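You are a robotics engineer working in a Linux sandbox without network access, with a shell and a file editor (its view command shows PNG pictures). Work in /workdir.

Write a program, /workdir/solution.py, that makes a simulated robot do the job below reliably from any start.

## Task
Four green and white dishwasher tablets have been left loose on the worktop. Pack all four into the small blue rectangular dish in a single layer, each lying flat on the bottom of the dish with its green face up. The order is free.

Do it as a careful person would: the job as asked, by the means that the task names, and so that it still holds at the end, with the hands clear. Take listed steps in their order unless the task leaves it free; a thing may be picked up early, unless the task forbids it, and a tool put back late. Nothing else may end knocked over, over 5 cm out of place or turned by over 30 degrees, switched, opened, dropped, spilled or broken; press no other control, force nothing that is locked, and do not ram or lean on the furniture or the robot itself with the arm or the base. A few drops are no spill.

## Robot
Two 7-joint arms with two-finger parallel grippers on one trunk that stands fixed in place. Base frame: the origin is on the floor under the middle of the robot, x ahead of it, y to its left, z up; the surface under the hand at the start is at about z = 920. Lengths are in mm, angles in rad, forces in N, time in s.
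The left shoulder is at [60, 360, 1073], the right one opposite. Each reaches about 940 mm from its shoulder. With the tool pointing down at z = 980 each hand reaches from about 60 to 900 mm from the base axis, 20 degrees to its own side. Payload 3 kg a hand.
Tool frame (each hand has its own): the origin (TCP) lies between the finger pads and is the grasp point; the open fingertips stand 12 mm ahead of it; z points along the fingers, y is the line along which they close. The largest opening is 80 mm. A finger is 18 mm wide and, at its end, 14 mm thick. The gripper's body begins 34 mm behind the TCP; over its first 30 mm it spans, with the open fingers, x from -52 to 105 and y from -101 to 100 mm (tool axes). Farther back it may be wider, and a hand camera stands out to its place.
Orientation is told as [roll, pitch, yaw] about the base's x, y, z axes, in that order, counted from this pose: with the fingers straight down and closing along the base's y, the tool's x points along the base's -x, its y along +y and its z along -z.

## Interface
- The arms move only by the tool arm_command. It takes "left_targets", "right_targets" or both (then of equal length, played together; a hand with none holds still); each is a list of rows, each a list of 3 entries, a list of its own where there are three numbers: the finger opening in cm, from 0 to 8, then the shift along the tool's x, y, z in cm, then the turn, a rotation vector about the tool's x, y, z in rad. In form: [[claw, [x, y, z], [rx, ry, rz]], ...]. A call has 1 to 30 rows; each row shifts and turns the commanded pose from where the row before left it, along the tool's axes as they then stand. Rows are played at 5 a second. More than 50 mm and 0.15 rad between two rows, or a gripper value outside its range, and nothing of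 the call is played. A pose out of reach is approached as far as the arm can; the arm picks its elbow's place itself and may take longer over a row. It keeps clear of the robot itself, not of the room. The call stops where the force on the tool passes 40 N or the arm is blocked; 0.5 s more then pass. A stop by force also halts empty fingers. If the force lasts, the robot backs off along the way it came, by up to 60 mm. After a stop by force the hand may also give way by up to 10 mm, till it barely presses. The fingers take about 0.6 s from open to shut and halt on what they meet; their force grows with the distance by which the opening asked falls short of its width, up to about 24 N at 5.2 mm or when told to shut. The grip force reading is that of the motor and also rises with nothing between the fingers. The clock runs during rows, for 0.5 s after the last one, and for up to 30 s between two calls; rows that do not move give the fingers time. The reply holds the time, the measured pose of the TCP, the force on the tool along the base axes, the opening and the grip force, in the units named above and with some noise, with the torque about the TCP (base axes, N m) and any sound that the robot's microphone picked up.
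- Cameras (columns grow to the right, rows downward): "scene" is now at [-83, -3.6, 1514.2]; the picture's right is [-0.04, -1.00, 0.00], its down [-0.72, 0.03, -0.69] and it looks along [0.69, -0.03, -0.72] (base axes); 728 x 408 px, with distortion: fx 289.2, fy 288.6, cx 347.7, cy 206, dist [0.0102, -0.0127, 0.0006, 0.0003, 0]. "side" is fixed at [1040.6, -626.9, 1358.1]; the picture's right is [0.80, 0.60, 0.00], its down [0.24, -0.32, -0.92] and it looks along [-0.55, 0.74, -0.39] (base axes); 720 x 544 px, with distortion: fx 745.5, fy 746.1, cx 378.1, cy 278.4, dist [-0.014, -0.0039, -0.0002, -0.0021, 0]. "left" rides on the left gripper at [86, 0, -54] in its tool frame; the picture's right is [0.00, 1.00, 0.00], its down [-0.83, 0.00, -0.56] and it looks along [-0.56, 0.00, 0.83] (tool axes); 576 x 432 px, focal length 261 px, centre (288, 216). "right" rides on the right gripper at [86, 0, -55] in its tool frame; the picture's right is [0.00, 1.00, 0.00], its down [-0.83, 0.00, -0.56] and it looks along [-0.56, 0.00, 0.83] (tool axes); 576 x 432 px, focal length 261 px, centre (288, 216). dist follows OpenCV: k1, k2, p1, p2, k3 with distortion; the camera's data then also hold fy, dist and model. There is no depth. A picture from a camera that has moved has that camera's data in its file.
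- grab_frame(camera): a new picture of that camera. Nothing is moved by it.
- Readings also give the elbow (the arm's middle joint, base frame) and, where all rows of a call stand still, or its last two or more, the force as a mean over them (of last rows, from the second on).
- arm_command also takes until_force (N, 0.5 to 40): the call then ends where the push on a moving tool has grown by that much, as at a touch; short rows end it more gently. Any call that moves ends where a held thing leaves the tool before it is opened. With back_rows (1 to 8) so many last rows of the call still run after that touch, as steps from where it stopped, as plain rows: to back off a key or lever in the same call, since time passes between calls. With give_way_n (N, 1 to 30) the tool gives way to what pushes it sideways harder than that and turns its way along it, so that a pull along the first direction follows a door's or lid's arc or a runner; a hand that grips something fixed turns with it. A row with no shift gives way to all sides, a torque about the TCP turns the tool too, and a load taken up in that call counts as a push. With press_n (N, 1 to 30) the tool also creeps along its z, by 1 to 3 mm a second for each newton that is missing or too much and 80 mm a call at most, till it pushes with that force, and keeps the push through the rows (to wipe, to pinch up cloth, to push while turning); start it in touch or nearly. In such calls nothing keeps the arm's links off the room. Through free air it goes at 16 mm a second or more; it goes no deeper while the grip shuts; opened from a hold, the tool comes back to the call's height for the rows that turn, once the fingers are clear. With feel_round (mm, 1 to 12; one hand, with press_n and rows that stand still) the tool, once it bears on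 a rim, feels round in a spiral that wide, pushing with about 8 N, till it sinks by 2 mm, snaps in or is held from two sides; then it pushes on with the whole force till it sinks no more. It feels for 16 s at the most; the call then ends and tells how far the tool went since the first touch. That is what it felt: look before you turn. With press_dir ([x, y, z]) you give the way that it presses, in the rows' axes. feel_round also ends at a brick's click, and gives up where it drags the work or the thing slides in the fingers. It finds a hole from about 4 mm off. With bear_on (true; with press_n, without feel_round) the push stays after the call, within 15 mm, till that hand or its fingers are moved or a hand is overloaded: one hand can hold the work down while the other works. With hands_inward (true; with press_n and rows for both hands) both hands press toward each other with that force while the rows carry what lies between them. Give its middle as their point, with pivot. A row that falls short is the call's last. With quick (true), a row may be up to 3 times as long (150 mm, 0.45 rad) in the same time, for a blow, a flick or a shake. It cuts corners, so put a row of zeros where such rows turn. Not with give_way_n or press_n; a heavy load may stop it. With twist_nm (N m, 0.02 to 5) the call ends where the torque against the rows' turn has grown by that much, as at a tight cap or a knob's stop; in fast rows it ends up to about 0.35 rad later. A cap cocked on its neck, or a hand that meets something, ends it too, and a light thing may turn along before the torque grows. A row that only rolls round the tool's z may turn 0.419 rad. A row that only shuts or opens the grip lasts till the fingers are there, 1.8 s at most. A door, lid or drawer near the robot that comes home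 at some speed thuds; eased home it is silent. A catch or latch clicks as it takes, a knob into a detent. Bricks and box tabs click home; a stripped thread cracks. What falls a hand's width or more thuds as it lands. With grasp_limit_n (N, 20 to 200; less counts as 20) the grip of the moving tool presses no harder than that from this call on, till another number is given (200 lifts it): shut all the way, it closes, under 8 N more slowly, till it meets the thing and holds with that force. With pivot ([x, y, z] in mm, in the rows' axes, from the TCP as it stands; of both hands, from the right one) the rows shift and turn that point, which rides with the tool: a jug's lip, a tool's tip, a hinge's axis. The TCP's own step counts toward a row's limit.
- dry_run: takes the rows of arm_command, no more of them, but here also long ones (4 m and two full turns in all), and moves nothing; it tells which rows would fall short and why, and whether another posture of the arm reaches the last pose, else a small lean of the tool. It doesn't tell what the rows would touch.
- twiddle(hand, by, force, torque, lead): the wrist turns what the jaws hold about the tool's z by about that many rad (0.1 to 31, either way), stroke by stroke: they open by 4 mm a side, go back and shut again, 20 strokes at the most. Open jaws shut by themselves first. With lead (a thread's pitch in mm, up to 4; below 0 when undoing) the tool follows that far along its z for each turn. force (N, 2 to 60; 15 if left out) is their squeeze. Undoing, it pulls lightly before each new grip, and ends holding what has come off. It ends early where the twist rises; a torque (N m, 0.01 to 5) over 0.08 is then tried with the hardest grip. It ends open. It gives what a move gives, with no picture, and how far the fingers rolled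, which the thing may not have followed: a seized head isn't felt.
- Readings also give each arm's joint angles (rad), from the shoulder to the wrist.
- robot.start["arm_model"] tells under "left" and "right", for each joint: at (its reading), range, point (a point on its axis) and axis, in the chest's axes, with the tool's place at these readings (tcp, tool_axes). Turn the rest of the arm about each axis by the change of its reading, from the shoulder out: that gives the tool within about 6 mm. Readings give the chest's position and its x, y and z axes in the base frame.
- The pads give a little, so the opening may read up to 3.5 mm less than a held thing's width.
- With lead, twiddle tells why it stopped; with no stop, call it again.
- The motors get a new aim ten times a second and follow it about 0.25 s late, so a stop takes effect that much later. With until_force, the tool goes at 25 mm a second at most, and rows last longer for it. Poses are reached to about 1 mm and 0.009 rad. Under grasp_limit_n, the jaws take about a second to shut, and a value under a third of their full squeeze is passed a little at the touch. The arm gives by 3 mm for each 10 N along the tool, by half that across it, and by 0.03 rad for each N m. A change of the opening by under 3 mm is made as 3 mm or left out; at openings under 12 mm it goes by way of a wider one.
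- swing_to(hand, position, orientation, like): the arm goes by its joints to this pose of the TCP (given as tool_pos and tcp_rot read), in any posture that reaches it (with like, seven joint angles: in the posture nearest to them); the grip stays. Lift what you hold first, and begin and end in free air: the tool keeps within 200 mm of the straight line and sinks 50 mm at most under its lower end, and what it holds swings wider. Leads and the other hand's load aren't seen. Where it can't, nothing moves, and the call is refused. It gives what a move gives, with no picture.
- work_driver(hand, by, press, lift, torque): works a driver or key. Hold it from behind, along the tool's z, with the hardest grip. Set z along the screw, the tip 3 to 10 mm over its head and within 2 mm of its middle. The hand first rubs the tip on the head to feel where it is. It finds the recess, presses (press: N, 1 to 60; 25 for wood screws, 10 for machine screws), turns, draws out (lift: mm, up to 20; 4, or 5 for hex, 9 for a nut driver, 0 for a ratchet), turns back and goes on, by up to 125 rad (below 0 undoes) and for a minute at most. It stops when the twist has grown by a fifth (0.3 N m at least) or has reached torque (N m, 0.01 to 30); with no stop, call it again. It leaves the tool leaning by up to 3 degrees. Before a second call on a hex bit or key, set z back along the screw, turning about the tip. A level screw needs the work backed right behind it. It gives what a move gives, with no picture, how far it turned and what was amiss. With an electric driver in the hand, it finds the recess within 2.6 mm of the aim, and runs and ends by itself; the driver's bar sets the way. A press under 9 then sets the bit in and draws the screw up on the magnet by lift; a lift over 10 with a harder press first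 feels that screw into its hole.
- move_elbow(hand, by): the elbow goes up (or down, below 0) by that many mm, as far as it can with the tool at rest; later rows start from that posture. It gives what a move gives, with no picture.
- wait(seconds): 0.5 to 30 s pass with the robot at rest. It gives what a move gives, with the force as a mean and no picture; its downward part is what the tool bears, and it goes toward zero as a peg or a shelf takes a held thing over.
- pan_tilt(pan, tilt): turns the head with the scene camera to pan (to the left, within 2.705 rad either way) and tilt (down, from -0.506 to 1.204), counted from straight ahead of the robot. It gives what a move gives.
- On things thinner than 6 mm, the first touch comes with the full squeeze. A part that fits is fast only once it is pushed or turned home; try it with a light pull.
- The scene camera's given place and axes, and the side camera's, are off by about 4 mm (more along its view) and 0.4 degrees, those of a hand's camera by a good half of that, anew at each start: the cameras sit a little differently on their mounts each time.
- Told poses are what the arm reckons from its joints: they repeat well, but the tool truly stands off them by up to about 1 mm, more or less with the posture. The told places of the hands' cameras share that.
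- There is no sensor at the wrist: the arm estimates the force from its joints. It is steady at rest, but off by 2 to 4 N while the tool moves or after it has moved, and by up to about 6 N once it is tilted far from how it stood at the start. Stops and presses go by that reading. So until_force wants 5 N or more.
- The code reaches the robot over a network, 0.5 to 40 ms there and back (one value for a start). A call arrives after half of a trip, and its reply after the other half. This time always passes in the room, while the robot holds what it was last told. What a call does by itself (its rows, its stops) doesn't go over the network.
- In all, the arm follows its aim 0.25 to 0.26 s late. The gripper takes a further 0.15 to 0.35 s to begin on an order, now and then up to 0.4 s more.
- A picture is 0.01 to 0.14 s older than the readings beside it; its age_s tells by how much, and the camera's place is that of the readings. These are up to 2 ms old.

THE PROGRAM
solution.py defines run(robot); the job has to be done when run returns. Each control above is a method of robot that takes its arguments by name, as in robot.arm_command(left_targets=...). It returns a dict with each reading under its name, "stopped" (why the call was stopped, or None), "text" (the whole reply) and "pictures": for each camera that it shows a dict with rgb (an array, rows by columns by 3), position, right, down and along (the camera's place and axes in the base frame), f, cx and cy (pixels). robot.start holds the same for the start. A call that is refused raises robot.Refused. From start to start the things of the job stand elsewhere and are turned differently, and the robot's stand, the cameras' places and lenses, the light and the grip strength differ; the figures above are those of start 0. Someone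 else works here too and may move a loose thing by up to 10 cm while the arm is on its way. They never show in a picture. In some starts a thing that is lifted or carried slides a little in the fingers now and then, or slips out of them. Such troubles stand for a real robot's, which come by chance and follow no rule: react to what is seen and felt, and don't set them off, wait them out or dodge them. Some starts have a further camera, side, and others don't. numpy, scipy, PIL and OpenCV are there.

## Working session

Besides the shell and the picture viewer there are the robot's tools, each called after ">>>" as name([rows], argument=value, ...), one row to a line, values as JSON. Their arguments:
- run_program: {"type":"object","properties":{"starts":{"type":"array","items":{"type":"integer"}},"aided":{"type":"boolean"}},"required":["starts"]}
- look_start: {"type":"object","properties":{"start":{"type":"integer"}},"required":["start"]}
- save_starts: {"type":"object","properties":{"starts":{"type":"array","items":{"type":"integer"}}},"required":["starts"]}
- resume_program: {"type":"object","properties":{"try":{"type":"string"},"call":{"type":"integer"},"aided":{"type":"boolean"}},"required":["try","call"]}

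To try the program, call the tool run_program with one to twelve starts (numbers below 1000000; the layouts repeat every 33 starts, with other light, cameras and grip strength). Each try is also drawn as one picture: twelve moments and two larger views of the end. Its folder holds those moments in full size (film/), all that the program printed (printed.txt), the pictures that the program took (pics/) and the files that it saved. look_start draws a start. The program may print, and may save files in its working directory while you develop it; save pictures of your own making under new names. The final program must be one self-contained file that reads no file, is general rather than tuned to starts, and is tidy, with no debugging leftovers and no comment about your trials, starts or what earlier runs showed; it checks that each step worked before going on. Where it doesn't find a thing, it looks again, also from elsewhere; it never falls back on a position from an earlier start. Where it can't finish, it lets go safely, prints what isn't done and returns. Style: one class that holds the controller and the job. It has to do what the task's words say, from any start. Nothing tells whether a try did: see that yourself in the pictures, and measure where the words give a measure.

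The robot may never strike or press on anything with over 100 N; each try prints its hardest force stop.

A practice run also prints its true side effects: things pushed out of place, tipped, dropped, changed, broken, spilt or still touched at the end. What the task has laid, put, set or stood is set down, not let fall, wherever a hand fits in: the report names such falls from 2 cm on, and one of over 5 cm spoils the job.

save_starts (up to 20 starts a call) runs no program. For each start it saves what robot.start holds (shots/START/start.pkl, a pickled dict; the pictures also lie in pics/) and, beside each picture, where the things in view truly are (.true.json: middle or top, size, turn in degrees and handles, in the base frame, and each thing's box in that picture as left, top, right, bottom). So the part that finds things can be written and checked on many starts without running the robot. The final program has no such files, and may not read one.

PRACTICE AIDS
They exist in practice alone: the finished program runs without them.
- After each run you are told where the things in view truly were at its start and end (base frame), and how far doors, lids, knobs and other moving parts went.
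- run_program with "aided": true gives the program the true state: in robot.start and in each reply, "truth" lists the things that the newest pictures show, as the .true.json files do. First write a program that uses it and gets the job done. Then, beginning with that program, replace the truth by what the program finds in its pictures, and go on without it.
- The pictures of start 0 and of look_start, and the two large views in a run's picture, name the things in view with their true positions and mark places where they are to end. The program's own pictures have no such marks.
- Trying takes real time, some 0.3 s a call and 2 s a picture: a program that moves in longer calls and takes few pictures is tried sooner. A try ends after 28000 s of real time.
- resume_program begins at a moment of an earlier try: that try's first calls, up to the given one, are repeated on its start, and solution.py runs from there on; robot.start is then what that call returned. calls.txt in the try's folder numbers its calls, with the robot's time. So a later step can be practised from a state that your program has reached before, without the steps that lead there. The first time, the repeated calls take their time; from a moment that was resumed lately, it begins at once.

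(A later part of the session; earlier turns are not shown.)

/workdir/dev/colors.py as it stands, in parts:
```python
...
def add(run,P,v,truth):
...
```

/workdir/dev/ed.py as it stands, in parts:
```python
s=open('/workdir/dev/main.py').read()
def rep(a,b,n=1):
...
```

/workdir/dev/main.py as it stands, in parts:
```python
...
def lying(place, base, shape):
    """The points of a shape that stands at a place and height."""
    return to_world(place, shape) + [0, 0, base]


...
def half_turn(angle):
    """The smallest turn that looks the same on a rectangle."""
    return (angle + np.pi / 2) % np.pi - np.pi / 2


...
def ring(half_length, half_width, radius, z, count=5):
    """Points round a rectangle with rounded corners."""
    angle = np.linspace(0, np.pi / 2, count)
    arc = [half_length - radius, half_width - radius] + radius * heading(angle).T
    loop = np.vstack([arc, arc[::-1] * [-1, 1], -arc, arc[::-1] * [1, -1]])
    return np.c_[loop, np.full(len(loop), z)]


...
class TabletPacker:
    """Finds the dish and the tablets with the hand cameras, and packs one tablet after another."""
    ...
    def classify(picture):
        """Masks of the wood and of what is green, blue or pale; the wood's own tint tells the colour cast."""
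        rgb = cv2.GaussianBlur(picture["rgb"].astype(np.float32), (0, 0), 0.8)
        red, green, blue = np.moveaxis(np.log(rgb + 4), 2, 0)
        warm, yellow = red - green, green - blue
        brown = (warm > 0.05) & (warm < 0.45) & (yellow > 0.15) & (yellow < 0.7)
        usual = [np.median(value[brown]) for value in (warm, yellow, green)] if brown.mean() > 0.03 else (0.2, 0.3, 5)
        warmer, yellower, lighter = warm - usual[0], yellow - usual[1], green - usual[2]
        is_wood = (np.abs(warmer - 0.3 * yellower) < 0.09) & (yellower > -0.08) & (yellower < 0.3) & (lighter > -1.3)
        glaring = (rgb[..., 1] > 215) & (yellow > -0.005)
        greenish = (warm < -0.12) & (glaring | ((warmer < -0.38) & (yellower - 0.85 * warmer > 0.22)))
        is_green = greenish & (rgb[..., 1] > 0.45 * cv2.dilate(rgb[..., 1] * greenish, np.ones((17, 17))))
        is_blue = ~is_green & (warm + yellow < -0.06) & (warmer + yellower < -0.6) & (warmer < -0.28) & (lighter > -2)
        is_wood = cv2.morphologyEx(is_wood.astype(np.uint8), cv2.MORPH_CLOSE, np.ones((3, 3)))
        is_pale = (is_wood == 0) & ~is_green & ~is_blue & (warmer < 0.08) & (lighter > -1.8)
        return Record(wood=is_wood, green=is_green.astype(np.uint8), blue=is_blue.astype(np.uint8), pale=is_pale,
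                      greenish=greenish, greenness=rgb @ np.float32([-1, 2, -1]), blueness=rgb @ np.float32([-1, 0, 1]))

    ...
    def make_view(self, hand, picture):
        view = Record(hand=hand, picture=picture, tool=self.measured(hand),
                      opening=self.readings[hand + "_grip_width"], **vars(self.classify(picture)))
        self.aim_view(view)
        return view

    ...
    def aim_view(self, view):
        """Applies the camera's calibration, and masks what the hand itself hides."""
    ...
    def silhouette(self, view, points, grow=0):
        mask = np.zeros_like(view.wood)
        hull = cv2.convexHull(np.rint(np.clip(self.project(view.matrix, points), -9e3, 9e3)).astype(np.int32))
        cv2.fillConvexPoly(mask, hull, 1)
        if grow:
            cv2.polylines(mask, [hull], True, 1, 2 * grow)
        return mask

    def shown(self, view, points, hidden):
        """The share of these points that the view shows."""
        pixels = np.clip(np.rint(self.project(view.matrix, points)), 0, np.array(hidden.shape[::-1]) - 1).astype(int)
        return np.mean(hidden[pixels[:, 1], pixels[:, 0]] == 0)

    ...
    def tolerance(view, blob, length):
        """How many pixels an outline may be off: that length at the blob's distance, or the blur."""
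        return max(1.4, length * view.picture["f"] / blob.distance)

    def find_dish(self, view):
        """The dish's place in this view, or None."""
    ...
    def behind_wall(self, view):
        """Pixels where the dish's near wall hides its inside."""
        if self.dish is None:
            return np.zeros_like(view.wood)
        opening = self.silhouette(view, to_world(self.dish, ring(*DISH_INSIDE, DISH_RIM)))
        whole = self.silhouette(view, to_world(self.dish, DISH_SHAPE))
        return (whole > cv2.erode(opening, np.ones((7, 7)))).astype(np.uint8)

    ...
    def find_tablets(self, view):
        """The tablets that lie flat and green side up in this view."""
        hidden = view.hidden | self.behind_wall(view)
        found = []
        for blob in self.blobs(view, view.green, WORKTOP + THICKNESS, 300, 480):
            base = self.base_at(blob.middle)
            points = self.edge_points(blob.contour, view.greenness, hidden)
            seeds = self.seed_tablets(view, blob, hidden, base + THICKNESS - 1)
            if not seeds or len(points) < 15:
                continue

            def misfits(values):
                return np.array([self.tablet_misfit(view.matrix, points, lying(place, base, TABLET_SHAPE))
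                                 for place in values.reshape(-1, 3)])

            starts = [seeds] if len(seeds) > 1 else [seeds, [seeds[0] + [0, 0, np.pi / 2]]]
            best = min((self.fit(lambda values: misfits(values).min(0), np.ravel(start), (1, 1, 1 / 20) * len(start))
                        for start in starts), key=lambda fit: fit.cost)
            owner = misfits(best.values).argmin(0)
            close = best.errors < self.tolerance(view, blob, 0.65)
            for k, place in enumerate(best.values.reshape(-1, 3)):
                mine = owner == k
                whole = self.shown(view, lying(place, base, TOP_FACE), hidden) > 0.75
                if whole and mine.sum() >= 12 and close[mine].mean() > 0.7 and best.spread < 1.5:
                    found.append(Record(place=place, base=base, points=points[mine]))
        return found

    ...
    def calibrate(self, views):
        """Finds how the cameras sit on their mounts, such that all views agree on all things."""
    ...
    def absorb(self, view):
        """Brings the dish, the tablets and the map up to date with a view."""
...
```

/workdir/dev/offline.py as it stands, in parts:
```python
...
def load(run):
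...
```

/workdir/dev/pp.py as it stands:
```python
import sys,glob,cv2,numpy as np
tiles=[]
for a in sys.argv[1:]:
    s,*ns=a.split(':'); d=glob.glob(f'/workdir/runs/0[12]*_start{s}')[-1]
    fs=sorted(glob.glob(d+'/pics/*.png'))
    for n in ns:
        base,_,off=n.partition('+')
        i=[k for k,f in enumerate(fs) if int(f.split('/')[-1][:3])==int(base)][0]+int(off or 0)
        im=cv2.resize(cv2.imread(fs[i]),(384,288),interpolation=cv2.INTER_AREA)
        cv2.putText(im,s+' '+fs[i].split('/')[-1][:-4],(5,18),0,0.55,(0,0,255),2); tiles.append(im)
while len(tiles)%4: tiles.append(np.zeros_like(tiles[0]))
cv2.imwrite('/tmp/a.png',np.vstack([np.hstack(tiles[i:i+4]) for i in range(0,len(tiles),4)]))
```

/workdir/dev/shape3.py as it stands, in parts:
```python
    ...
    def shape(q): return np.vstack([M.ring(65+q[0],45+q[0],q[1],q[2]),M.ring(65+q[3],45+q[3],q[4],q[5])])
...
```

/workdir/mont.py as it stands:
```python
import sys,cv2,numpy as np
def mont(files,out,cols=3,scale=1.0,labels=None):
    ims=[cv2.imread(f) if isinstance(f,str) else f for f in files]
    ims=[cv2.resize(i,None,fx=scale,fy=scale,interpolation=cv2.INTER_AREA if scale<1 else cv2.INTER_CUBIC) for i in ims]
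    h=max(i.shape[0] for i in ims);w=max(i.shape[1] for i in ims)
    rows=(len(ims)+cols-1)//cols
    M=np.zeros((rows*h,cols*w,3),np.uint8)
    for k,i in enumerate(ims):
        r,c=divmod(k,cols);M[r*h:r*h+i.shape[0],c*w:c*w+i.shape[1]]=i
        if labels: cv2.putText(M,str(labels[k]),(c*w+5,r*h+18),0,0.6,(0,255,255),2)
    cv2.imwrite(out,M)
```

```bash
cd /workdir; cat > dev/colours.py <<'E'
"""colour features of tablet tops, dish and wood over all saved pictures"""
import sys;sys.path.insert(0,'/workdir/dev')
import glob,json,os,pickle,cv2,numpy as np,main as M
def truth(start):
    T={}
    for cam in ('scene','left','right','side'):
        for s in (start%33,):
            f=f'/workdir/shots/{s}/pics/000_{cam}.true.json'
            if os.path.exists(f):
                for t in json.load(open(f))['things']:
                    if t['name']=='dishwasher tablet': T[tuple(t['centre'])]=np.r_[t['centre'][:2],np.radians(t['yaw'])]
                    if t['name']=='tablet dish' and 'top' in t: dish=np.r_[t['top'][:2],np.radians(t['yaw'])]
    return list(T.values()),dish
def pictures():
    seen=set()
    for d in sorted(glob.glob('/workdir/runs/0*_start*'))[::-1]+sorted(glob.glob('/workdir/shots/*')):
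        s=int(d.split('start')[-1].split('/')[-1])
        if s in seen: continue
        fs=[f for f in sorted(glob.glob(d+'/pics/*.png')) if ('left' in f or 'right' in f)][:8]
        if len(fs)<2: continue
        seen.add(s)
        for f in fs:
            j=json.load(open(f[:-4]+'.json'));j={k:np.array(v) if isinstance(v,list) else v for k,v in j.items()}
            j['rgb']=cv2.imread(f)[...,::-1].copy();yield s,('left' if 'left' in f else 'right'),f,j
def proj(p,X):
    d=X-p['position'];z=d@p['along'];return np.c_[p['cx']+p['f']*(d@p['right'])/z,p['cy']+p['f']*(d@p['down'])/z]
def mask(p,X):
    m=np.zeros(p['rgb'].shape[:2],np.uint8)
    if ((X-p['position'])@p['along']).min()<40: return m>0
    cv2.fillConvexPoly(m,cv2.convexHull(np.clip(proj(p,X),-5e3,5e3).astype(np.int32)),1);m[270:]=0;return m>0
if __name__=='__main__':
    rows=[];rng=np.random.default_rng(0)
    for s,h,f,p in pictures():
        T,dish=truth(s)
        rgb=cv2.GaussianBlur(p['rgb'].astype(np.float32),(0,0),0.8)
        red,green,blue=np.moveaxis(np.log(rgb+4),2,0);warm,yellow=red-green,green-blue
        brown=(warm>0.05)&(warm<0.45)&(yellow>0.15)&(yellow<0.7)
        usual=[np.median(v[brown]) for v in (warm,yellow,green)] if brown.mean()>0.03 else (0.2,0.3,5)
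        F=np.dstack([warm,yellow,green]);tops=[]
        for t in T:
            m=mask(p,M.lying(t,933,M.ring(9,5,1,0)))
            if m.sum()>12 and np.median(warm[m])<-0.08: tops.append(np.median(F[m],0))
        m=mask(p,M.lying(dish,944,M.ring(55,35,8,0)))&(warm<-0.05)
        rows.append(dict(s=s,h=h,f=f,usual=np.array(usual),share=brown.mean(),tops=np.array(tops),dish=F[m][rng.permutation(m.sum())[:1500]]))
    pickle.dump(rows,open('/tmp/colours.pkl','wb'));print(len(rows),len({r['s'] for r in rows}))
E
python3 dev/colours.py; python3 - <<'E'
import pickle,numpy as np
np.set_printoptions(precision=2,suppress=True,linewidth=200)
R=pickle.load(open('/tmp/colours.pkl','rb'))
A=[]
for r in R:
    for t in r['tops']:
        d=t-r['usual'];A.append([r['s'],r['h']=='left',*t,*d,d[1]-0.85*d[0],*r['usual']])
A=np.array(A);print(len(A))
print('cols warm yellow green warmer yellower lighter sep usual')
for q in (0,0.5,2,10,50,90,98,99.5,100): print(q,np.percentile(A[:,2:],q,axis=0))
print(A[np.argsort(A[:,8])[:25]])
print(A[np.argsort(-A[:,5])[:12]])
D=[]
for r in R:
    if len(r['dish'])>300:
        d=r['dish']-r['usual'];sep=(d[:,1]-0.85*d[:,0])[d[:,0]<-0.33]
        if len(sep)>100: D.append([r['s'],r['h']=='left',*np.percentile(sep,[5,50,90,99]),*np.median(d,0)])
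D=np.array(D)
for q in (0,2,50,90,98,100): print(q,np.percentile(D[:,2:],q,axis=0))
print(D[np.argsort(-D[:,4])[:12]])
E
```

```text
704 130
1550
cols warm yellow green warmer yellower lighter sep usual
0 [-0.56  0.01  4.55 -0.69 -0.28 -0.3   0.09  0.11  0.21  4.59]
0.5 [-0.54  0.08  4.89 -0.68 -0.2   0.06  0.26  0.12  0.21  4.63]
2 [-0.52  0.11  5.   -0.67 -0.17  0.17  0.32  0.14  0.23  4.66]
10 [-0.48  0.14  5.14 -0.67 -0.14  0.31  0.39  0.17  0.26  4.75]
50 [-0.44  0.2   5.33 -0.65 -0.11  0.43  0.45  0.21  0.3   4.9 ]
90 [-0.38  0.24  5.48 -0.61 -0.09  0.51  0.47  0.25  0.35  5.05]
98 [-0.35  0.26  5.55 -0.58 -0.08  0.56  0.48  0.28  0.37  5.12]
99.5 [-0.33  0.27  5.56 -0.52 -0.07  0.59  0.48  0.29  0.39  5.18]
100 [-0.24  0.28  5.56 -0.43 -0.05  0.63  0.49  0.3   0.4   5.21]
[[135.     1.    -0.24   0.01   5.55  -0.43  -0.28   0.34   0.09   0.2    0.29   5.21]
 [173.     0.    -0.25   0.1    5.56  -0.47  -0.25   0.39   0.15   0.21   0.35   5.16]
 [140.     0.    -0.31   0.07   5.55  -0.49  -0.25   0.49   0.17   0.18   0.32   5.06]
 [135.     1.    -0.31   0.06   5.55  -0.51  -0.23   0.35   0.2    0.2    0.29   5.21]
 [140.     1.    -0.33   0.11   5.56  -0.52  -0.24   0.46   0.21   0.19   0.35   5.09]
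 [ 34.     0.    -0.34   0.05   5.56  -0.54  -0.25   0.47   0.21   0.2    0.3    5.09]
 [252.     1.    -0.32   0.15   5.49  -0.52  -0.2    0.4    0.24   0.2    0.35   5.09]
 [260.     1.    -0.34   0.1    5.45  -0.52  -0.2    0.4    0.25   0.18   0.3    5.05]
 [252.     1.    -0.32   0.16   5.49  -0.52  -0.19   0.4    0.26   0.2    0.35   5.09]
 [130.     1.    -0.36   0.11   5.5   -0.54  -0.19   0.45   0.27   0.18   0.3    5.05]
 [140.     1.    -0.37   0.15   5.52  -0.55  -0.2    0.38   0.27   0.19   0.35   5.14]
 [308.     1.    -0.34   0.16   5.51  -0.56  -0.2    0.43   0.27   0.22   0.37   5.07]
 [164.     1.    -0.34   0.14   5.5   -0.55  -0.19   0.38   0.28   0.2    0.33   5.12]
 [ 39.     1.    -0.34   0.15   5.56  -0.56  -0.19   0.4    0.28   0.21   0.35   5.16]
 [ 39.     1.    -0.35   0.16   5.56  -0.56  -0.19   0.4    0.29   0.21   0.35   5.16]
 [248.     0.    -0.27   0.14   5.41  -0.5   -0.14   0.46   0.29   0.24   0.27   4.94]
 [  5.     0.    -0.34   0.14   5.41  -0.58  -0.2    0.47   0.29   0.23   0.34   4.94]
 [240.     1.    -0.36   0.14   5.48  -0.55  -0.17   0.39   0.3    0.2    0.31   5.09]
 [140.     1.    -0.38   0.17   5.49  -0.56  -0.18   0.36   0.3    0.19   0.35   5.14]
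 [130.     1.    -0.39   0.12   5.48  -0.56  -0.18   0.42   0.3    0.18   0.3    5.05]
 [114.     0.    -0.4    0.15   5.48  -0.58  -0.18   0.42   0.31   0.17   0.33   5.06]
 [166.     1.    -0.35   0.09   5.54  -0.56  -0.17   0.45   0.31   0.21   0.26   5.1 ]
 [125.     1.    -0.41   0.1    5.55  -0.58  -0.18   0.46   0.31   0.17   0.28   5.09]
 [  5.     1.    -0.34   0.17   5.37  -0.58  -0.18   0.39   0.31   0.24   0.35   4.98]
 [ 39.     0.    -0.35   0.18   5.54  -0.58  -0.18   0.57   0.31   0.23   0.36   4.97]]
[[135.     1.    -0.24   0.01   5.55  -0.43  -0.28   0.34   0.09   0.2    0.29   5.21]
 [173.     0.    -0.25   0.1    5.56  -0.47  -0.25   0.39   0.15   0.21   0.35   5.16]
 [317.     1.    -0.32   0.16   5.07  -0.48  -0.05   0.25   0.35   0.16   0.21   4.82]
 [140.     0.    -0.31   0.07   5.55  -0.49  -0.25   0.49   0.17   0.18   0.32   5.06]
 [248.     0.    -0.27   0.14   5.41  -0.5   -0.14   0.46   0.29   0.24   0.27   4.94]
 [135.     1.    -0.31   0.06   5.55  -0.51  -0.23   0.35   0.2    0.2    0.29   5.21]
 [252.     1.    -0.32   0.15   5.49  -0.52  -0.2    0.4    0.24   0.2    0.35   5.09]
 [260.     1.    -0.34   0.1    5.45  -0.52  -0.2    0.4    0.25   0.18   0.3    5.05]
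 [140.     1.    -0.33   0.11   5.56  -0.52  -0.24   0.46   0.21   0.19   0.35   5.09]
 [252.     1.    -0.32   0.16   5.49  -0.52  -0.19   0.4    0.26   0.2    0.35   5.09]
 [114.     0.    -0.37   0.21   4.63  -0.54  -0.1   -0.29   0.36   0.17   0.31   4.92]
 [ 34.     0.    -0.34   0.05   5.56  -0.54  -0.25   0.47   0.21   0.2    0.3    5.09]]
0 [-0.08 -0.05 -0.02 -0.01 -0.53 -0.45 -0.52]
2 [-0.06 -0.03 -0.01  0.   -0.5  -0.43 -0.38]
50 [-0.04 -0.01  0.01  0.02 -0.46 -0.41 -0.14]
90 [-0.02  0.    0.02  0.05 -0.44 -0.39  0.01]
98 [-0.01  0.01  0.03  0.06 -0.43 -0.37  0.1 ]
100 [ 0.    0.01  0.04  0.09 -0.38 -0.36  0.19]
[[260.     0.    -0.     0.01   0.04   0.08  -0.52  -0.43  -0.  ]
 [256.     0.    -0.02   0.01   0.03   0.08  -0.48  -0.4   -0.05]
 [ 22.     0.    -0.03   0.01   0.03   0.07  -0.48  -0.4   -0.13]
 [119.     0.    -0.01   0.01   0.03   0.05  -0.52  -0.43  -0.08]
 [113.     0.    -0.01   0.01   0.03   0.06  -0.51  -0.43  -0.16]
 [103.     0.     0.     0.01   0.03   0.05  -0.49  -0.4   -0.11]
 [ 39.     0.    -0.     0.01   0.03   0.05  -0.49  -0.41  -0.08]
 [301.     0.    -0.     0.01   0.03   0.05  -0.5   -0.41   0.06]
 [123.     1.    -0.04  -0.     0.03   0.05  -0.47  -0.4   -0.18]
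 [ 16.     0.    -0.01   0.01   0.03   0.06  -0.48  -0.39  -0.07]
 [  9.     0.    -0.02   0.     0.03   0.07  -0.45  -0.38  -0.31]
 [138.     0.    -0.01   0.     0.03   0.04  -0.48  -0.41  -0.29]]
```

```bash
cd /workdir; cat > dev/why2.py <<'E'
import sys;sys.path.insert(0,'/workdir/dev')
from offline import *
from mont import mont
run='runs/'+sys.argv[1]
P,views,truth=load(run);P.calibrate(views[:8])
for v in views[:8]: P.absorb(v)
np.set_printoptions(precision=2)
ims=[]
for n in map(int,sys.argv[2:]):
    view=views[n+1];P.aim_view(view)
    rgb=cv2.GaussianBlur(view.picture['rgb'].astype(np.float32),(0,0),0.8)
    red,green,blue=np.moveaxis(np.log(rgb+4),2,0);warm,yellow=red-green,green-blue
    brown=(warm>0.05)&(warm<0.45)&(yellow>0.15)&(yellow<0.7)
    usual=np.array([np.median(v[brown]) for v in (warm,yellow,green)]);F=np.dstack([warm,yellow,green])
    for t in view.picture['truth']:
        if t['name']!='dishwasher tablet': continue
        m=P.silhouette(view,M.lying(np.r_[t['centre'][:2],np.radians(t['yaw'])],933,M.ring(12,7,1,0)))>view.hidden
        if m.sum()>20:
            f=np.median(F[m],0);d=f-usual;print(n,t['centre'],np.median(rgb[m],0),f,d,'sep %.2f'%(d[1]-.85*d[0]),'green %.2f'%view.green[m].mean(),usual)
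    im=view.picture['rgb'][...,::-1].copy();im2=im.copy();im2[view.green>0]=(0,255,0);im2[view.blue>0]=(255,0,0);ims+=[im,im2]
mont(ims[:4],'/tmp/a.png',2,1)
E
python3 dev/why2.py 021_start233 8 10 13 18 6
```

```text
8 [520.0, 100.0, 927.0] [152.99 209.19 193.38] [-0.31  0.08  5.36] [-0.5  -0.21  0.36] sep 0.21 green 0.25 [0.19 0.29 5.01]
8 [497.0, 30.0, 927.0] [151.39 206.45 190.44] [-0.3   0.08  5.35] [-0.49 -0.21  0.34] sep 0.21 green 0.29 [0.19 0.29 5.01]
8 [472.0, -69.0, 927.0] [147.08 202.06 187.14] [-0.31  0.07  5.33] [-0.5  -0.21  0.32] sep 0.21 green 0.21 [0.19 0.29 5.01]
10 [520.0, 100.0, 927.0] [147.85 207.05 189.68] [-0.33  0.08  5.35] [-0.51 -0.2   0.32] sep 0.23 green 1.00 [0.18 0.28 5.03]
10 [497.0, 30.0, 927.0] [149.94 206.2  190.03] [-0.31  0.08  5.35] [-0.49 -0.2   0.32] sep 0.22 green 0.30 [0.18 0.28 5.03]
10 [472.0, -69.0, 927.0] [144.98 202.23 186.22] [-0.33  0.08  5.33] [-0.51 -0.2   0.3 ] sep 0.23 green 0.77 [0.18 0.28 5.03]
13 [520.0, 100.0, 927.0] [133.43 193.95 174.33] [-0.36  0.1   5.29] [-0.53 -0.19  0.28] sep 0.27 green 1.00 [0.17 0.29 5.01]
13 [497.0, 30.0, 927.0] [142.16 200.18 182.98] [-0.33  0.09  5.32] [-0.5  -0.2   0.31] sep 0.22 green 0.63 [0.17 0.29 5.01]
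18 [520.0, 100.0, 927.0] [136.81 195.57 177.51] [-0.35  0.1   5.3 ] [-0.54 -0.19  0.33] sep 0.27 green 1.00 [0.19 0.28 4.97]
18 [497.0, 30.0, 927.0] [139.67 194.93 178.51] [-0.33  0.09  5.29] [-0.52 -0.19  0.33] sep 0.24 green 0.99 [0.19 0.28 4.97]
6 [520.0, 100.0, 927.0] [137.52 190.94 175.35] [-0.32  0.08  5.27] [-0.52 -0.21  0.44] sep 0.24 green 0.89 [0.2  0.29 4.84]
6 [497.0, 30.0, 927.0] [143.37 190.81 178.76] [-0.28  0.06  5.27] [-0.48 -0.23  0.44] sep 0.18 green 0.00 [0.2  0.29 4.84]
6 [472.0, -69.0, 927.0] [128.79 183.46 167.47] [-0.35  0.09  5.23] [-0.55 -0.2   0.4 ] sep 0.27 green 1.00 [0.2  0.29 4.84]
```

View /tmp/a.png

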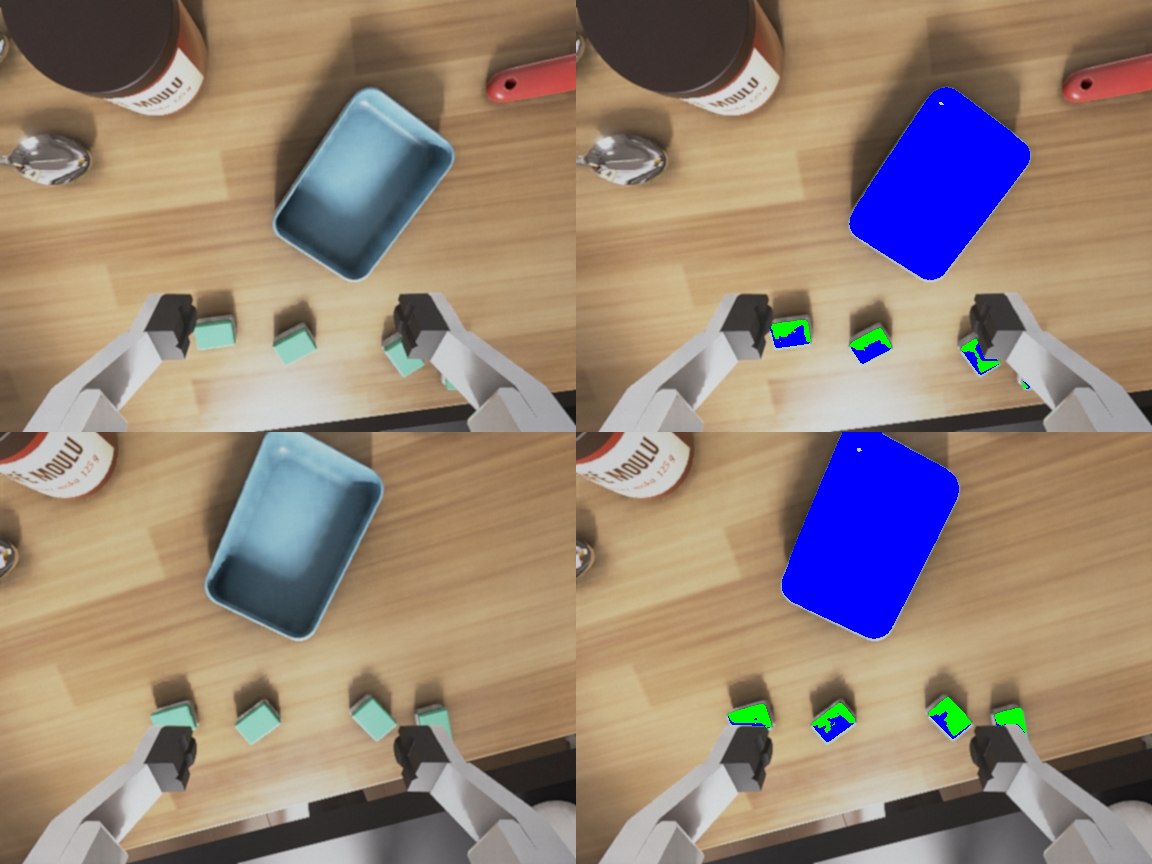

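```bash
cd /workdir; ls -d runs/0*/ | wc -l; for d in runs/01[0-7]* runs/021*; do echo -n "$(basename $d):$(ls $d/snap* 2>/dev/null | wc -l) "; done; cat > dev/dishpix.py <<'E'
import pickle,numpy as np
np.set_printoptions(precision=3,suppress=True,linewidth=200)
R=pickle.load(open('/tmp/colours.pkl','rb'))
D=np.vstack([np.c_[r['dish']-r['usual'],r['dish']] for r in R if len(r['dish'])>300])
print(len(D))
for lo,hi in((-2,-.5),(-.5,0),(0,.1),(.1,.2),(.2,.3),(.3,.4),(.4,1)):
    m=(D[:,2]>lo)&(D[:,2]<=hi)&(D[:,3]<-0.12)
    d=D[m];print(lo,hi,m.sum(),'yellower',np.percentile(d[:,1],[50,99,99.9]),'sep',np.percentile(d[:,1]-.85*d[:,0],[50,99,99.9]),'yellow',np.percentile(d[:,4],[50,99,99.9]))
E
echo; python3 dev/dishpix.py
```

```text
90
010_start101:24 010_start103:30 010_start109:27 010_start110:40 010_start111:24 010_start112:35 010_start113:32 010_start114:20 010_start115:24 010_start116:23 010_start117:35 010_start118:30 011_start110:24 011_start116:24 011_start117:32 011_start118:35 011_start119:24 011_start120:33 011_start121:24 011_start122:24 011_start123:115 011_start124:35 011_start125:24 011_start126:24 013_start127:240 013_start128:238 013_start129:240 013_start130:31 013_start131:33 014_start127:39 014_start128:105 014_start129:68 014_start130:40 016_start130:54 016_start132:76 016_start135:153 016_start138:72 016_start140:72 016_start160:55 016_start161:248 016_start162:62 017_start135:54 017_start161:72 017_start162:85 017_start163:108 017_start164:62 017_start166:101 017_start169:71 017_start173:28 021_start233:42 021_start234:24 021_start248:32 021_start260:32 
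955710
-2 -0.5 120612 yellower [-0.408 -0.355 -0.336] sep [-0.01   0.055  0.082] yellow [-0.104 -0.029 -0.016]
-0.5 0 521313 yellower [-0.403 -0.356 -0.339] sep [-0.011  0.026  0.043] yellow [-0.097 -0.028 -0.014]
0 0.1 120249 yellower [-0.41  -0.367 -0.346] sep [-0.003  0.025  0.035] yellow [-0.104 -0.034 -0.018]
0.1 0.2 99051 yellower [-0.411 -0.371 -0.352] sep [-0.004  0.024  0.034] yellow [-0.1   -0.036 -0.025]
0.2 0.3 59370 yellower [-0.41  -0.365 -0.343] sep [-0.009  0.023  0.038] yellow [-0.094 -0.032 -0.023]
0.3 0.4 27685 yellower [-0.408 -0.342 -0.316] sep [-0.018  0.026  0.047] yellow [-0.087 -0.023 -0.012]
0.4 1 5688 yellower [-0.397 -0.309 -0.282] sep [-0.024  0.045  0.095] yellow [-0.07  -0.016 -0.006]
```

```bash
cd /workdir; cat > dev/evalv.py <<'E'
"""usage: evalv.py module.py out.pkl run..."""
import sys,importlib.util,pickle,glob,numpy as np,cv2
from types import SimpleNamespace as NS
cv2.setNumThreads(1)
sp=importlib.util.spec_from_file_location('M',sys.argv[1]);M=importlib.util.module_from_spec(sp);sp.loader.exec_module(M)
out=[]
for run in sys.argv[3:]:
    run='/workdir/runs/'+run
    st=pickle.load(open(run+'/start.pkl','rb'));P=M.TabletPacker(NS(start=st))
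    first=[P.make_view(h,st['pictures'][h]) for h in M.SIDE]
    fs=sorted(glob.glob(run+'/snap*.pkl'))[:44]
    def get(f):
        r=pickle.load(open(f,'rb'));(h,c),=r['pictures'].items();P.readings=r['st'];return P.make_view(h,c),r
    P.calibrate(first+[get(f)[0] for f in fs[:6]])
    for n,f in enumerate(fs,1):
        v,r=get(f)
        if v.opening<36.5: continue
        tr=r.get('truth') or []
        d=P.find_dish(v);derr=None
        td=[t for t in tr if t['name']=='tablet dish' and 'top' in t]
        if d:
            P.dish=d.place
            if td: derr=np.hypot(*(d.place[:2]-td[0]['top'][:2]))
        T=[t for t in tr if t['name']=='dishwasher tablet' and 'yaw' in t]
        found=P.find_tablets(v);rows=[];used=set()
        for t in T:
            flat=t.get('tilt',0)<4 and t['centre'][2]<932.5
            pl=np.r_[t['centre'][:2],np.radians(t['yaw'])];base=924 if t['centre'][2]>929 else 920
            vis=P.shown(v,M.lying(pl,base,M.TOP_FACE),v.hidden|P.behind_wall(v))>0.95 and np.linalg.norm(v.picture['position']-t['centre'])<330
            m=[k for k,x in enumerate(found) if np.hypot(*(x.place-pl)[:2])<8];used|=set(m)
            e=(np.hypot(*(found[m[0]].place-pl)[:2]),abs(M.half_turn(found[m[0]].place[2]-pl[2]))) if m else None
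            rows.append((flat,vis,e,t['centre'],t.get('tilt',0)))
        out.append(dict(run=run[14:],n=n,dish=d is not None,derr=derr,rows=rows,false=len(found)-len(used),hover=v.opening<70))
pickle.dump(out,open(sys.argv[2],'wb'))
E
cat > dev/evals.py <<'E'
import sys,pickle,numpy as np,collections
for f in sys.argv[1:]:
    O=pickle.load(open(f,'rb'))
    vis=[(o,r) for o in O for r in o['rows'] if r[0] and r[1]]
    E=np.array([r[2] for o,r in vis if r[2]])
    miss=collections.Counter(o['run'] for o,r in vis if not r[2])
    hov=[(o,r) for o,r in vis if o['hover']]
    odd=[(o['run'],o['n'],r[3],r[4]) for o in O for r in o['rows'] if not r[0] and r[2]]
    de=[o['derr'] for o in O if o['derr'] is not None]
    print(f,'views',len(O),'vis',len(vis),'missed',sum(miss.values()),'hover missed',sum(not r[2] for o,r in hov),'of',len(hov),'err',np.percentile(E[:,0],[50,90,99]).round(2),np.degrees(np.percentile(E[:,1],[50,90,99])).round(1),'false',sum(o['false'] for o in O),'odd accepted',len(odd),'dish',sum(o['dish'] for o in O),np.percentile(de,[50,90,99]).round(2))
    print('   ',miss.most_common(10))
E
python3 - <<'E'
s=open('/workdir/dev/main.py').read()
a='''        glaring = (rgb[..., 1] > 215) & (yellow > -0.005)
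        greenish = (warm < -0.12) & (glaring | ((warmer < -0.38) & (yellower - 0.85 * warmer > 0.22)))
'''
assert a in s
open('/tmp/v1.py','w').write(s.replace(a,'''        hue = yellower - 0.85 * warmer  # about 0 for the wood, the dish and any blend of the two
        bleached = ((rgb[..., 1] > 215) & (yellow > -0.005)) | ((lighter > 0.15) & (hue > 0.1))
        greenish = (warm < -0.12) & (bleached | ((warmer < -0.38) & (hue > 0.22)))
'''))
open('/tmp/v2.py','w').write(s.replace(a,'''        hue = yellower - 0.85 * warmer  # about 0 for the wood, the dish and any blend of the two
        bleached = ((rgb[..., 1] > 215) & (yellow > -0.005)) | ((lighter > 0.15) & (hue > 0.1)) | ((lighter > 0.3) & (hue > 0.0) & (yellower > -0.26))
        greenish = (warm < -0.12) & (bleached | ((warmer < -0.38) & (hue > 0.22)))
'''))
E
R="010_start101 010_start103 010_start109 010_start112 010_start113 010_start114 011_start110 011_start117 011_start118 011_start120 011_start123 011_start124 011_start125 013_start131 014_start127 014_start130 016_start132 016_start138 016_start140 016_start160 017_start135 017_start161 017_start162 017_start163 017_start164 017_start166 017_start169 017_start173 021_start233 021_start234 021_start248 021_start260"; echo $R > /tmp/R
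export OMP_NUM_THREADS=1 OPENBLAS_NUM_THREADS=1
(time python3 dev/evalv.py dev/main.py /tmp/e0.pkl $R) 2>&1 | grep -E "real|Error" & python3 dev/evalv.py /tmp/v1.py /tmp/e1.pkl $R; wait; python3 dev/evals.py /tmp/e0.pkl /tmp/e1.pkl
```

```text
real	4m23.842s
/tmp/e0.pkl views 990 vis 2097 missed 39 hover missed 10 of 219 err [1.23 2.23 3.11] [0.3 0.8 1.4] false 4 odd accepted 5 dish 737 [1.07 1.95 2.64]
    [('021_start233', 13), ('014_start130', 6), ('017_start166', 6), ('017_start163', 3), ('014_start127', 2), ('016_start140', 2), ('017_start164', 2), ('010_start109', 1), ('011_start123', 1), ('017_start135', 1)]
/tmp/e1.pkl views 990 vis 2097 missed 26 hover missed 7 of 219 err [1.23 2.23 3.14] [0.3 0.8 1.4] false 3 odd accepted 5 dish 737 [1.07 1.95 2.65]
    [('017_start166', 6), ('014_start130', 5), ('017_start163', 3), ('021_start233', 3), ('014_start127', 2), ('016_start140', 2), ('017_start164', 2), ('010_start109', 1), ('017_start135', 1), ('021_start248', 1)]
```

```bash
cd /workdir; R=$(cat /tmp/R); export OMP_NUM_THREADS=1 OPENBLAS_NUM_THREADS=1
python3 - <<'E'
import pickle
for o in pickle.load(open('/tmp/e1.pkl','rb')):
    for r in o['rows']:
        if r[0] and r[1] and not r[2]: print(o['run'],o['n'],'hover' if o['hover'] else '',r[3],r[4])
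        if not r[0] and r[2]: print('   odd',o['run'],o['n'],r[3],r[4])
    if o['false']: print('   false',o['run'],o['n'])
s=open('/tmp/v1.py').read()
a="self.tolerance(view, blob, 0.65)"
assert a in s
open('/tmp/v3.py','w').write(s.replace(a,"self.tolerance(view, blob, 0.85)"))
E
python3 dev/evalv.py /tmp/v2.py /tmp/e2.pkl $R & python3 dev/evalv.py /tmp/v3.py /tmp/e3.pkl $R; wait; python3 dev/evals.py /tmp/e2.pkl /tmp/e3.pkl
```

```text
010_start109 24 hover [692.0, 11.0, 931.0] 0
014_start127 26  [748.0, 53.0, 931.0] 0
014_start127 29  [748.0, 53.0, 931.0] 0
014_start130 33 hover [737.0, -4.0, 931.0] 0
   odd 014_start130 35 [727.0, 15.0, 944.0] 0
014_start130 36  [737.0, -4.0, 931.0] 0
   odd 014_start130 37 [727.0, 15.0, 944.0] 0
   odd 014_start130 38 [727.0, 15.0, 944.0] 0
014_start130 39  [737.0, -4.0, 931.0] 0
014_start130 40  [706.0, 12.0, 931.0] 0
014_start130 40  [737.0, -4.0, 931.0] 0
   false 016_start138 19
016_start140 2  [495.0, 8.0, 927.0] 0
016_start140 43 hover [495.0, 8.0, 927.0] 0
   false 016_start160 27
   false 017_start135 24
017_start135 44  [524.0, -72.0, 927.0] 0
017_start163 32  [736.0, 10.0, 931.0] 0
017_start163 34  [736.0, 10.0, 931.0] 0
017_start163 35  [736.0, 10.0, 931.0] 0
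017_start164 42  [769.0, 21.0, 931.0] 0
017_start164 43  [769.0, 21.0, 931.0] 0
017_start166 15  [683.0, 69.0, 931.0] 0
   odd 017_start166 16 [688.0, 63.0, 944.0] 0
017_start166 16  [683.0, 69.0, 931.0] 0
017_start166 17  [683.0, 69.0, 931.0] 0
017_start166 18  [683.0, 69.0, 931.0] 0
   odd 017_start166 19 [688.0, 63.0, 944.0] 0
017_start166 19  [683.0, 69.0, 931.0] 0
017_start166 20  [683.0, 69.0, 931.0] 0
021_start233 13 hover [520.0, 100.0, 927.0] 0
021_start233 13 hover [497.0, 30.0, 927.0] 0
021_start233 20 hover [497.0, 30.0, 927.0] 0
021_start248 25 hover [685.0, 10.0, 931.0] 0
/tmp/e2.pkl views 990 vis 2097 missed 24 hover missed 5 of 219 err [1.23 2.23 3.14] [0.3 0.8 1.4] false 3 odd accepted 5 dish 737 [1.07 1.95 2.65]
    [('017_start166', 6), ('014_start130', 5), ('017_start163', 3), ('014_start127', 2), ('016_start140', 2), ('017_start164', 2), ('010_start109', 1), ('017_start135', 1), ('021_start233', 1), ('021_start248', 1)]
/tmp/e3.pkl views 990 vis 2097 missed 26 hover missed 7 of 219 err [1.23 2.23 3.14] [0.3 0.8 1.4] false 3 odd accepted 5 dish 737 [1.07 1.95 2.65]
    [('017_start166', 6), ('014_start130', 5), ('017_start163', 3), ('021_start233', 3), ('014_start127', 2), ('016_start140', 2), ('017_start164', 2), ('010_start109', 1), ('017_start135', 1), ('021_start248', 1)]
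```

```bash
cd /workdir; cat > dev/falsegreen.py <<'E'
import sys;sys.path.insert(0,'/workdir/dev')
import importlib.util,numpy as np,cv2
from colours import *
def load(f):
    sp=importlib.util.spec_from_file_location('X',f);X=importlib.util.module_from_spec(sp);sp.loader.exec_module(X);return X
V=[load(f) for f in sys.argv[1:]];rows=[]
for s,h,f,p in pictures():
    T,dish=truth(s)
    m=mask(p,np.vstack([M.lying(dish,z,M.ring(72,52,8,0)) for z in (920,950)]))
    for t in T: m&=~mask(p,np.vstack([M.lying(t,z,M.ring(25,20,1,0)) for z in (920,936)]))
    if m.sum()>2000: rows.append([s,int(f.split('/')[-1][:3]),h=='left']+[int(X.TabletPacker.classify(p).green[m].sum()) for X in V])
rows=np.array(rows);print(len(rows));print(np.percentile(rows[:,3:],[50,90,97,99,100],axis=0));print(rows[np.argsort(rows[:,3]-rows[:,-1])[:12]])
E
python3 dev/falsegreen.py dev/main.py /tmp/v1.py /tmp/v2.py
```

```text
653
[[  0.     0.     0.  ]
 [  2.     2.     3.  ]
 [ 64.2   70.96  76.88]
 [241.64 241.64 241.64]
 [638.   638.   638.  ]]
[[109   6   0   6 121 156]
 [121  13   1   0   0 106]
 [109   0   0   1   1  39]
 [ 34   0   0 294 328 328]
 [109   3   0   0   3  29]
 [314   0   1   0   0  19]
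 [109   8   0   0   0  16]
 [121   6   0   0   0   7]
 [244   6   0   0   0   3]
 [120   6   0   0   0   3]
 [ 23   0   1   0   0   2]
 [121   0   1   0   0   2]]
```

```bash
cd /workdir; cat > /tmp/fg.py <<'E'
import sys;sys.path.insert(0,'/workdir/dev')
import importlib.util,numpy as np,cv2,glob
from mont import mont
def load(f):
    sp=importlib.util.spec_from_file_location('X',f);X=importlib.util.module_from_spec(sp);sp.loader.exec_module(X);return X
X=load('/tmp/v2.py');X0=load('/workdir/dev/main.py');ims=[];np.set_printoptions(precision=2,suppress=True)
for f in [sorted(glob.glob('/workdir/runs/*_start109/pics/006_right.png'))[-1],sorted(glob.glob('/workdir/runs/*_start121/pics/013_left.png'))[-1],'/workdir/shots/34/pics/000_right.png']:
    im=cv2.imread(f);p={'rgb':im[...,::-1].copy()};c=X.TabletPacker.classify(p);c0=X0.TabletPacker.classify(p)
    rgb=cv2.GaussianBlur(p['rgb'].astype(np.float32),(0,0),0.8)
    red,green,blue=np.moveaxis(np.log(rgb+4),2,0);warm,yellow=red-green,green-blue
    brown=(warm>0.05)&(warm<0.45)&(yellow>0.15)&(yellow<0.7)
    usual=np.array([np.median(v[brown]) for v in (warm,yellow,green)]);F=np.dstack([warm,yellow,green])
    m=(c.green>c0.green)&(cv2.dilate(c.blue,np.ones((5,5)))>0)
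    print(f,usual,m.sum(),np.median(rgb[m],0),np.percentile(F[m]-usual,[10,50,90],axis=0),np.median(F[m],0))
    b=im.copy();b[c.green>0]=(0,255,0);b[c.green>c0.green]=(0,0,255);ims+=[im,b]
mont(ims,'/tmp/a.png',2,0.9)
E
python3 /tmp/fg.py
```

```text
/workdir/runs/010_start109/pics/006_right.png [0.15 0.22 5.19] 163 [177.45 239.88 253.22] [[-0.48 -0.3   0.19]
 [-0.44 -0.25  0.31]
 [-0.38 -0.2   0.34]] [-0.3  -0.04  5.5 ]
/workdir/runs/011_start121/pics/013_left.png [0.19 0.23 4.98] 107 [208.67 243.56 250.58] [[-0.36 -0.26  0.48]
 [-0.34 -0.26  0.53]
 [-0.31 -0.25  0.54]] [-0.15 -0.03  5.51]
/workdir/shots/34/pics/000_right.png [0.2  0.3  5.09] 35 [184.95 249.15 252.63] [[-0.5  -0.32  0.44]
 [-0.49 -0.31  0.45]
 [-0.48 -0.31  0.46]] [-0.29 -0.01  5.53]
```

View /tmp/a.png

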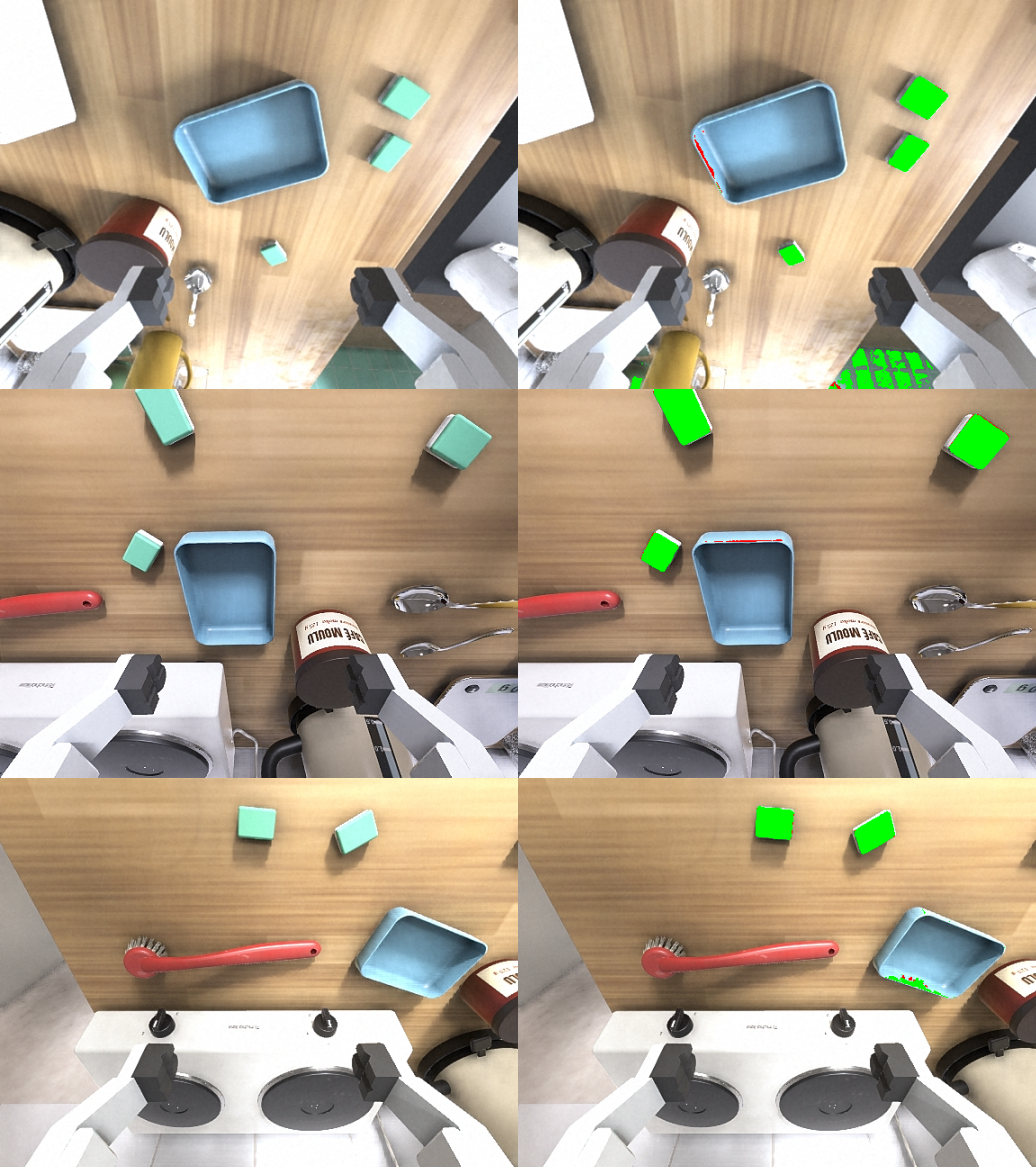

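```bash
cd /workdir; R=$(cat /tmp/R); export OMP_NUM_THREADS=1 OPENBLAS_NUM_THREADS=1
python3 - <<'E'
s=open('/workdir/dev/main.py').read()
a='''        glaring = (rgb[..., 1] > 215) & (yellow > -0.005)
        greenish = (warm < -0.12) & (glaring | ((warmer < -0.38) & (yellower - 0.85 * warmer > 0.22)))
'''
open('/tmp/v4.py','w').write(s.replace(a,'''        hue = yellower - 0.85 * warmer  # about 0 for the wood, the dish and any blend of the two
        bleached = (rgb[..., 1] > 215) | ((lighter > 0.15) & (hue > np.interp(lighter, (0.15, 0.35), (0.12, 0.02))))
        greenish = (warm < -0.12) & ((bleached & (yellow > -0.005)) | ((warmer < -0.38) & (hue > 0.22)))
'''))
E
python3 dev/evalv.py /tmp/v4.py /tmp/e4.pkl $R & python3 dev/falsegreen.py dev/main.py /tmp/v4.py; wait; python3 dev/evals.py /tmp/e4.pkl
```

```text
653
[[  0.     0.  ]
 [  2.     2.  ]
 [ 64.2   64.2 ]
 [241.64 241.64]
 [638.   638.  ]]
[[260   0   0   0   0]
 [260   3   0   0   0]
 [260   6   0   0   0]
 [260   8   0   0   0]
 [260  12   1   0   0]
 [260  15   1   0   0]
 [260  17   1   0   0]
 [248   0   1   0   0]
 [248   0   0   0   0]
 [248   4   0   0   0]
 [248   6   0   0   0]
 [248   9   0   0   0]]
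/tmp/e4.pkl views 990 vis 2097 missed 25 hover missed 6 of 219 err [1.23 2.23 3.14] [0.3 0.8 1.4] false 4 odd accepted 5 dish 737 [1.07 1.95 2.65]
    [('017_start166', 6), ('014_start130', 5), ('017_start163', 3), ('014_start127', 2), ('016_start140', 2), ('017_start164', 2), ('021_start233', 2), ('010_start109', 1), ('017_start135', 1), ('021_start248', 1)]
```

```bash
cd /workdir; cp /tmp/v4.py dev/main.py; cat > solution.py <<'E'
def run(robot):
    r = robot.start
    print({k: r[k] for k in ("time", "stopped", "left_tool_pos", "left_tcp_rot", "left_force", "left_grip_width", "left_finger_force") if k in r})
    print([l for l in r["text"].splitlines() if ":" not in l[:28] or "sound" in l][:4])
E
python3 dev/pp.py 234:62 >/dev/null 2>&1; sed -i 's/runs\/0\[12\]\*_start/runs\/0[12][089]_start/' dev/pp.py; python3 dev/pp.py 234:50+1:62:68:68+1:90:96:108:114 248:68:75:75+1:97
```

```text
(no output)
```

>>> resume_program(try="020_start260", call=54)

```text
start 260: the program ran to its end; ended at 89 s after 0 calls; force stops 0; side effects: none; picture: runs/023_start260/film.png
truly, at the start (base frame, mm): dishwasher tablet middle [586.0, 124.0, 927.0], turned -112.0 degrees; tablet dish top [802.0, 7.0, 924.0], turned -69.0 degrees; dishwasher tablet middle [700.0, 68.0, 927.0], turned 98.0 degrees; dishwasher tablet middle [686.0, -28.0, 927.0], turned -30.0 degrees; dishwasher tablet middle [717.0, -244.0, 927.0], turned -109.0 degrees; spoon middle [798.0, 310.0, 929.0], turned -97.0 degrees; coffee tin lid middle [855.0, 155.0, 988.0], turned -90.0 degrees; dish brush middle [800.0, -230.0, 940.0], turned -88.0 degrees; teaspoon middle [865.0, 325.0, 927.0], turned -76.0 degrees; ground coffee tin middle [855.0, 155.0, 955.0], turned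 -90.0 degrees; mug middle [848.0, 475.0, 967.0], turned 155.0 degrees; tablet dish middle [802.0, 7.0, 934.0], turned -69.0 degrees; left hot plate heat dial middle [893.0, -90.0, 963.0], turned to 210.0 degrees (shut 210.0, open 0.0); tumbler middle [805.0, 595.0, 966.0], turned -90.0 degrees; right hot plate heat dial middle [893.0, -320.0, 963.0], turned to 210.0 degrees (shut 210.0, open 0.0); kitchen scale tare button middle [949.0, 380.0, 939.0], slid to -0.0 (shut 0.0, open 2.0)
truly, at the end (base frame, mm): dishwasher tablet middle [817.0, 14.0, 931.0], turned -159.0 degrees; tablet dish top [802.0, 7.0, 924.0], turned -69.0 degrees; dishwasher tablet middle [781.0, 2.0, 931.0], turned 111.0 degrees; dishwasher tablet middle [642.0, 50.0, 927.0], turned -37.0 degrees; dishwasher tablet middle [717.0, -244.0, 927.0], turned -109.0 degrees; tablet dish middle [802.0, 7.0, 934.0], turned -69.0 degrees; left hot plate heat dial middle [893.0, -90.0, 963.0], turned to 210.0 degrees (shut 210.0, open 0.0); ground coffee tin middle [855.0, 155.0, 955.0], turned -90.0 degrees; coffee tin lid middle [855.0, 155.0, 988.0], turned -90.0 degrees; dish brush middle [800.0, -230.0, 940.0], turned -88.0 degrees; store cupboard drawer middle [764.0, -182.0, 723.0], slid to 0.0 (shut 0.0, open 585.0); kettle switch middle [943.0, 157.0, 958.0], turned to 0.0 degrees (shut 0.0, open 14.0); spoon middle [798.0, 310.0, 929.0], turned -97.0 degrees; right hot plate heat dial middle [893.0, -320.0, 963.0], turned to 210.0 degrees (shut 210.0, open 0.0); teaspoon middle [865.0, 325.0, 927.0], turned -76.0 degrees; hot plate middle [1035.0, -205.0, 962.0], turned -90.0 degrees
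truly, parts that move: left hot plate heat dial turns from 210 (shut) to 0 (open) degrees: 210 at the start, 210 to 210 on the way, 210 at the end; right hot plate heat dial turns from 210 (shut) to 0 (open) degrees: 210 at the start, 210 to 210 on the way, 210 at the end; kitchen scale tare button slides from 0 (shut) to 2 (open) mm: -0 at the start, -0 to -0 on the way, -0 at the end; kettle switch turns from 0 (shut) to 14 (open) degrees: 0 at the start, 0 to 0 on the way, 0 at the end; kettle lid turns from 0 (shut) to 82 (open) degrees: -0 at the start, -0 to -0 on the way, -0 at the end; store cupboard drawer slides from 0 (shut) to 585 (open) mm: 0 at the start, 0 to 0 on the way, 0 at the end; top drawer slides from 0 (shut) to 585 (open) mm: 0 at the start, 0 to 0 on the way, 0 at the end
{'time': 88.9, 'stopped': None, 'left_tool_pos': [685.2, -29.7, 937.0], 'left_tcp_rot': [0.002, -0.412, 1.047], 'left_force': [-0.5, 1.0, 0.3], 'left_grip_width': 27.0, 'left_finger_force': 0.0}
["left joints allow a turn about the tool's z of: [5.76, -0.698]"]
```

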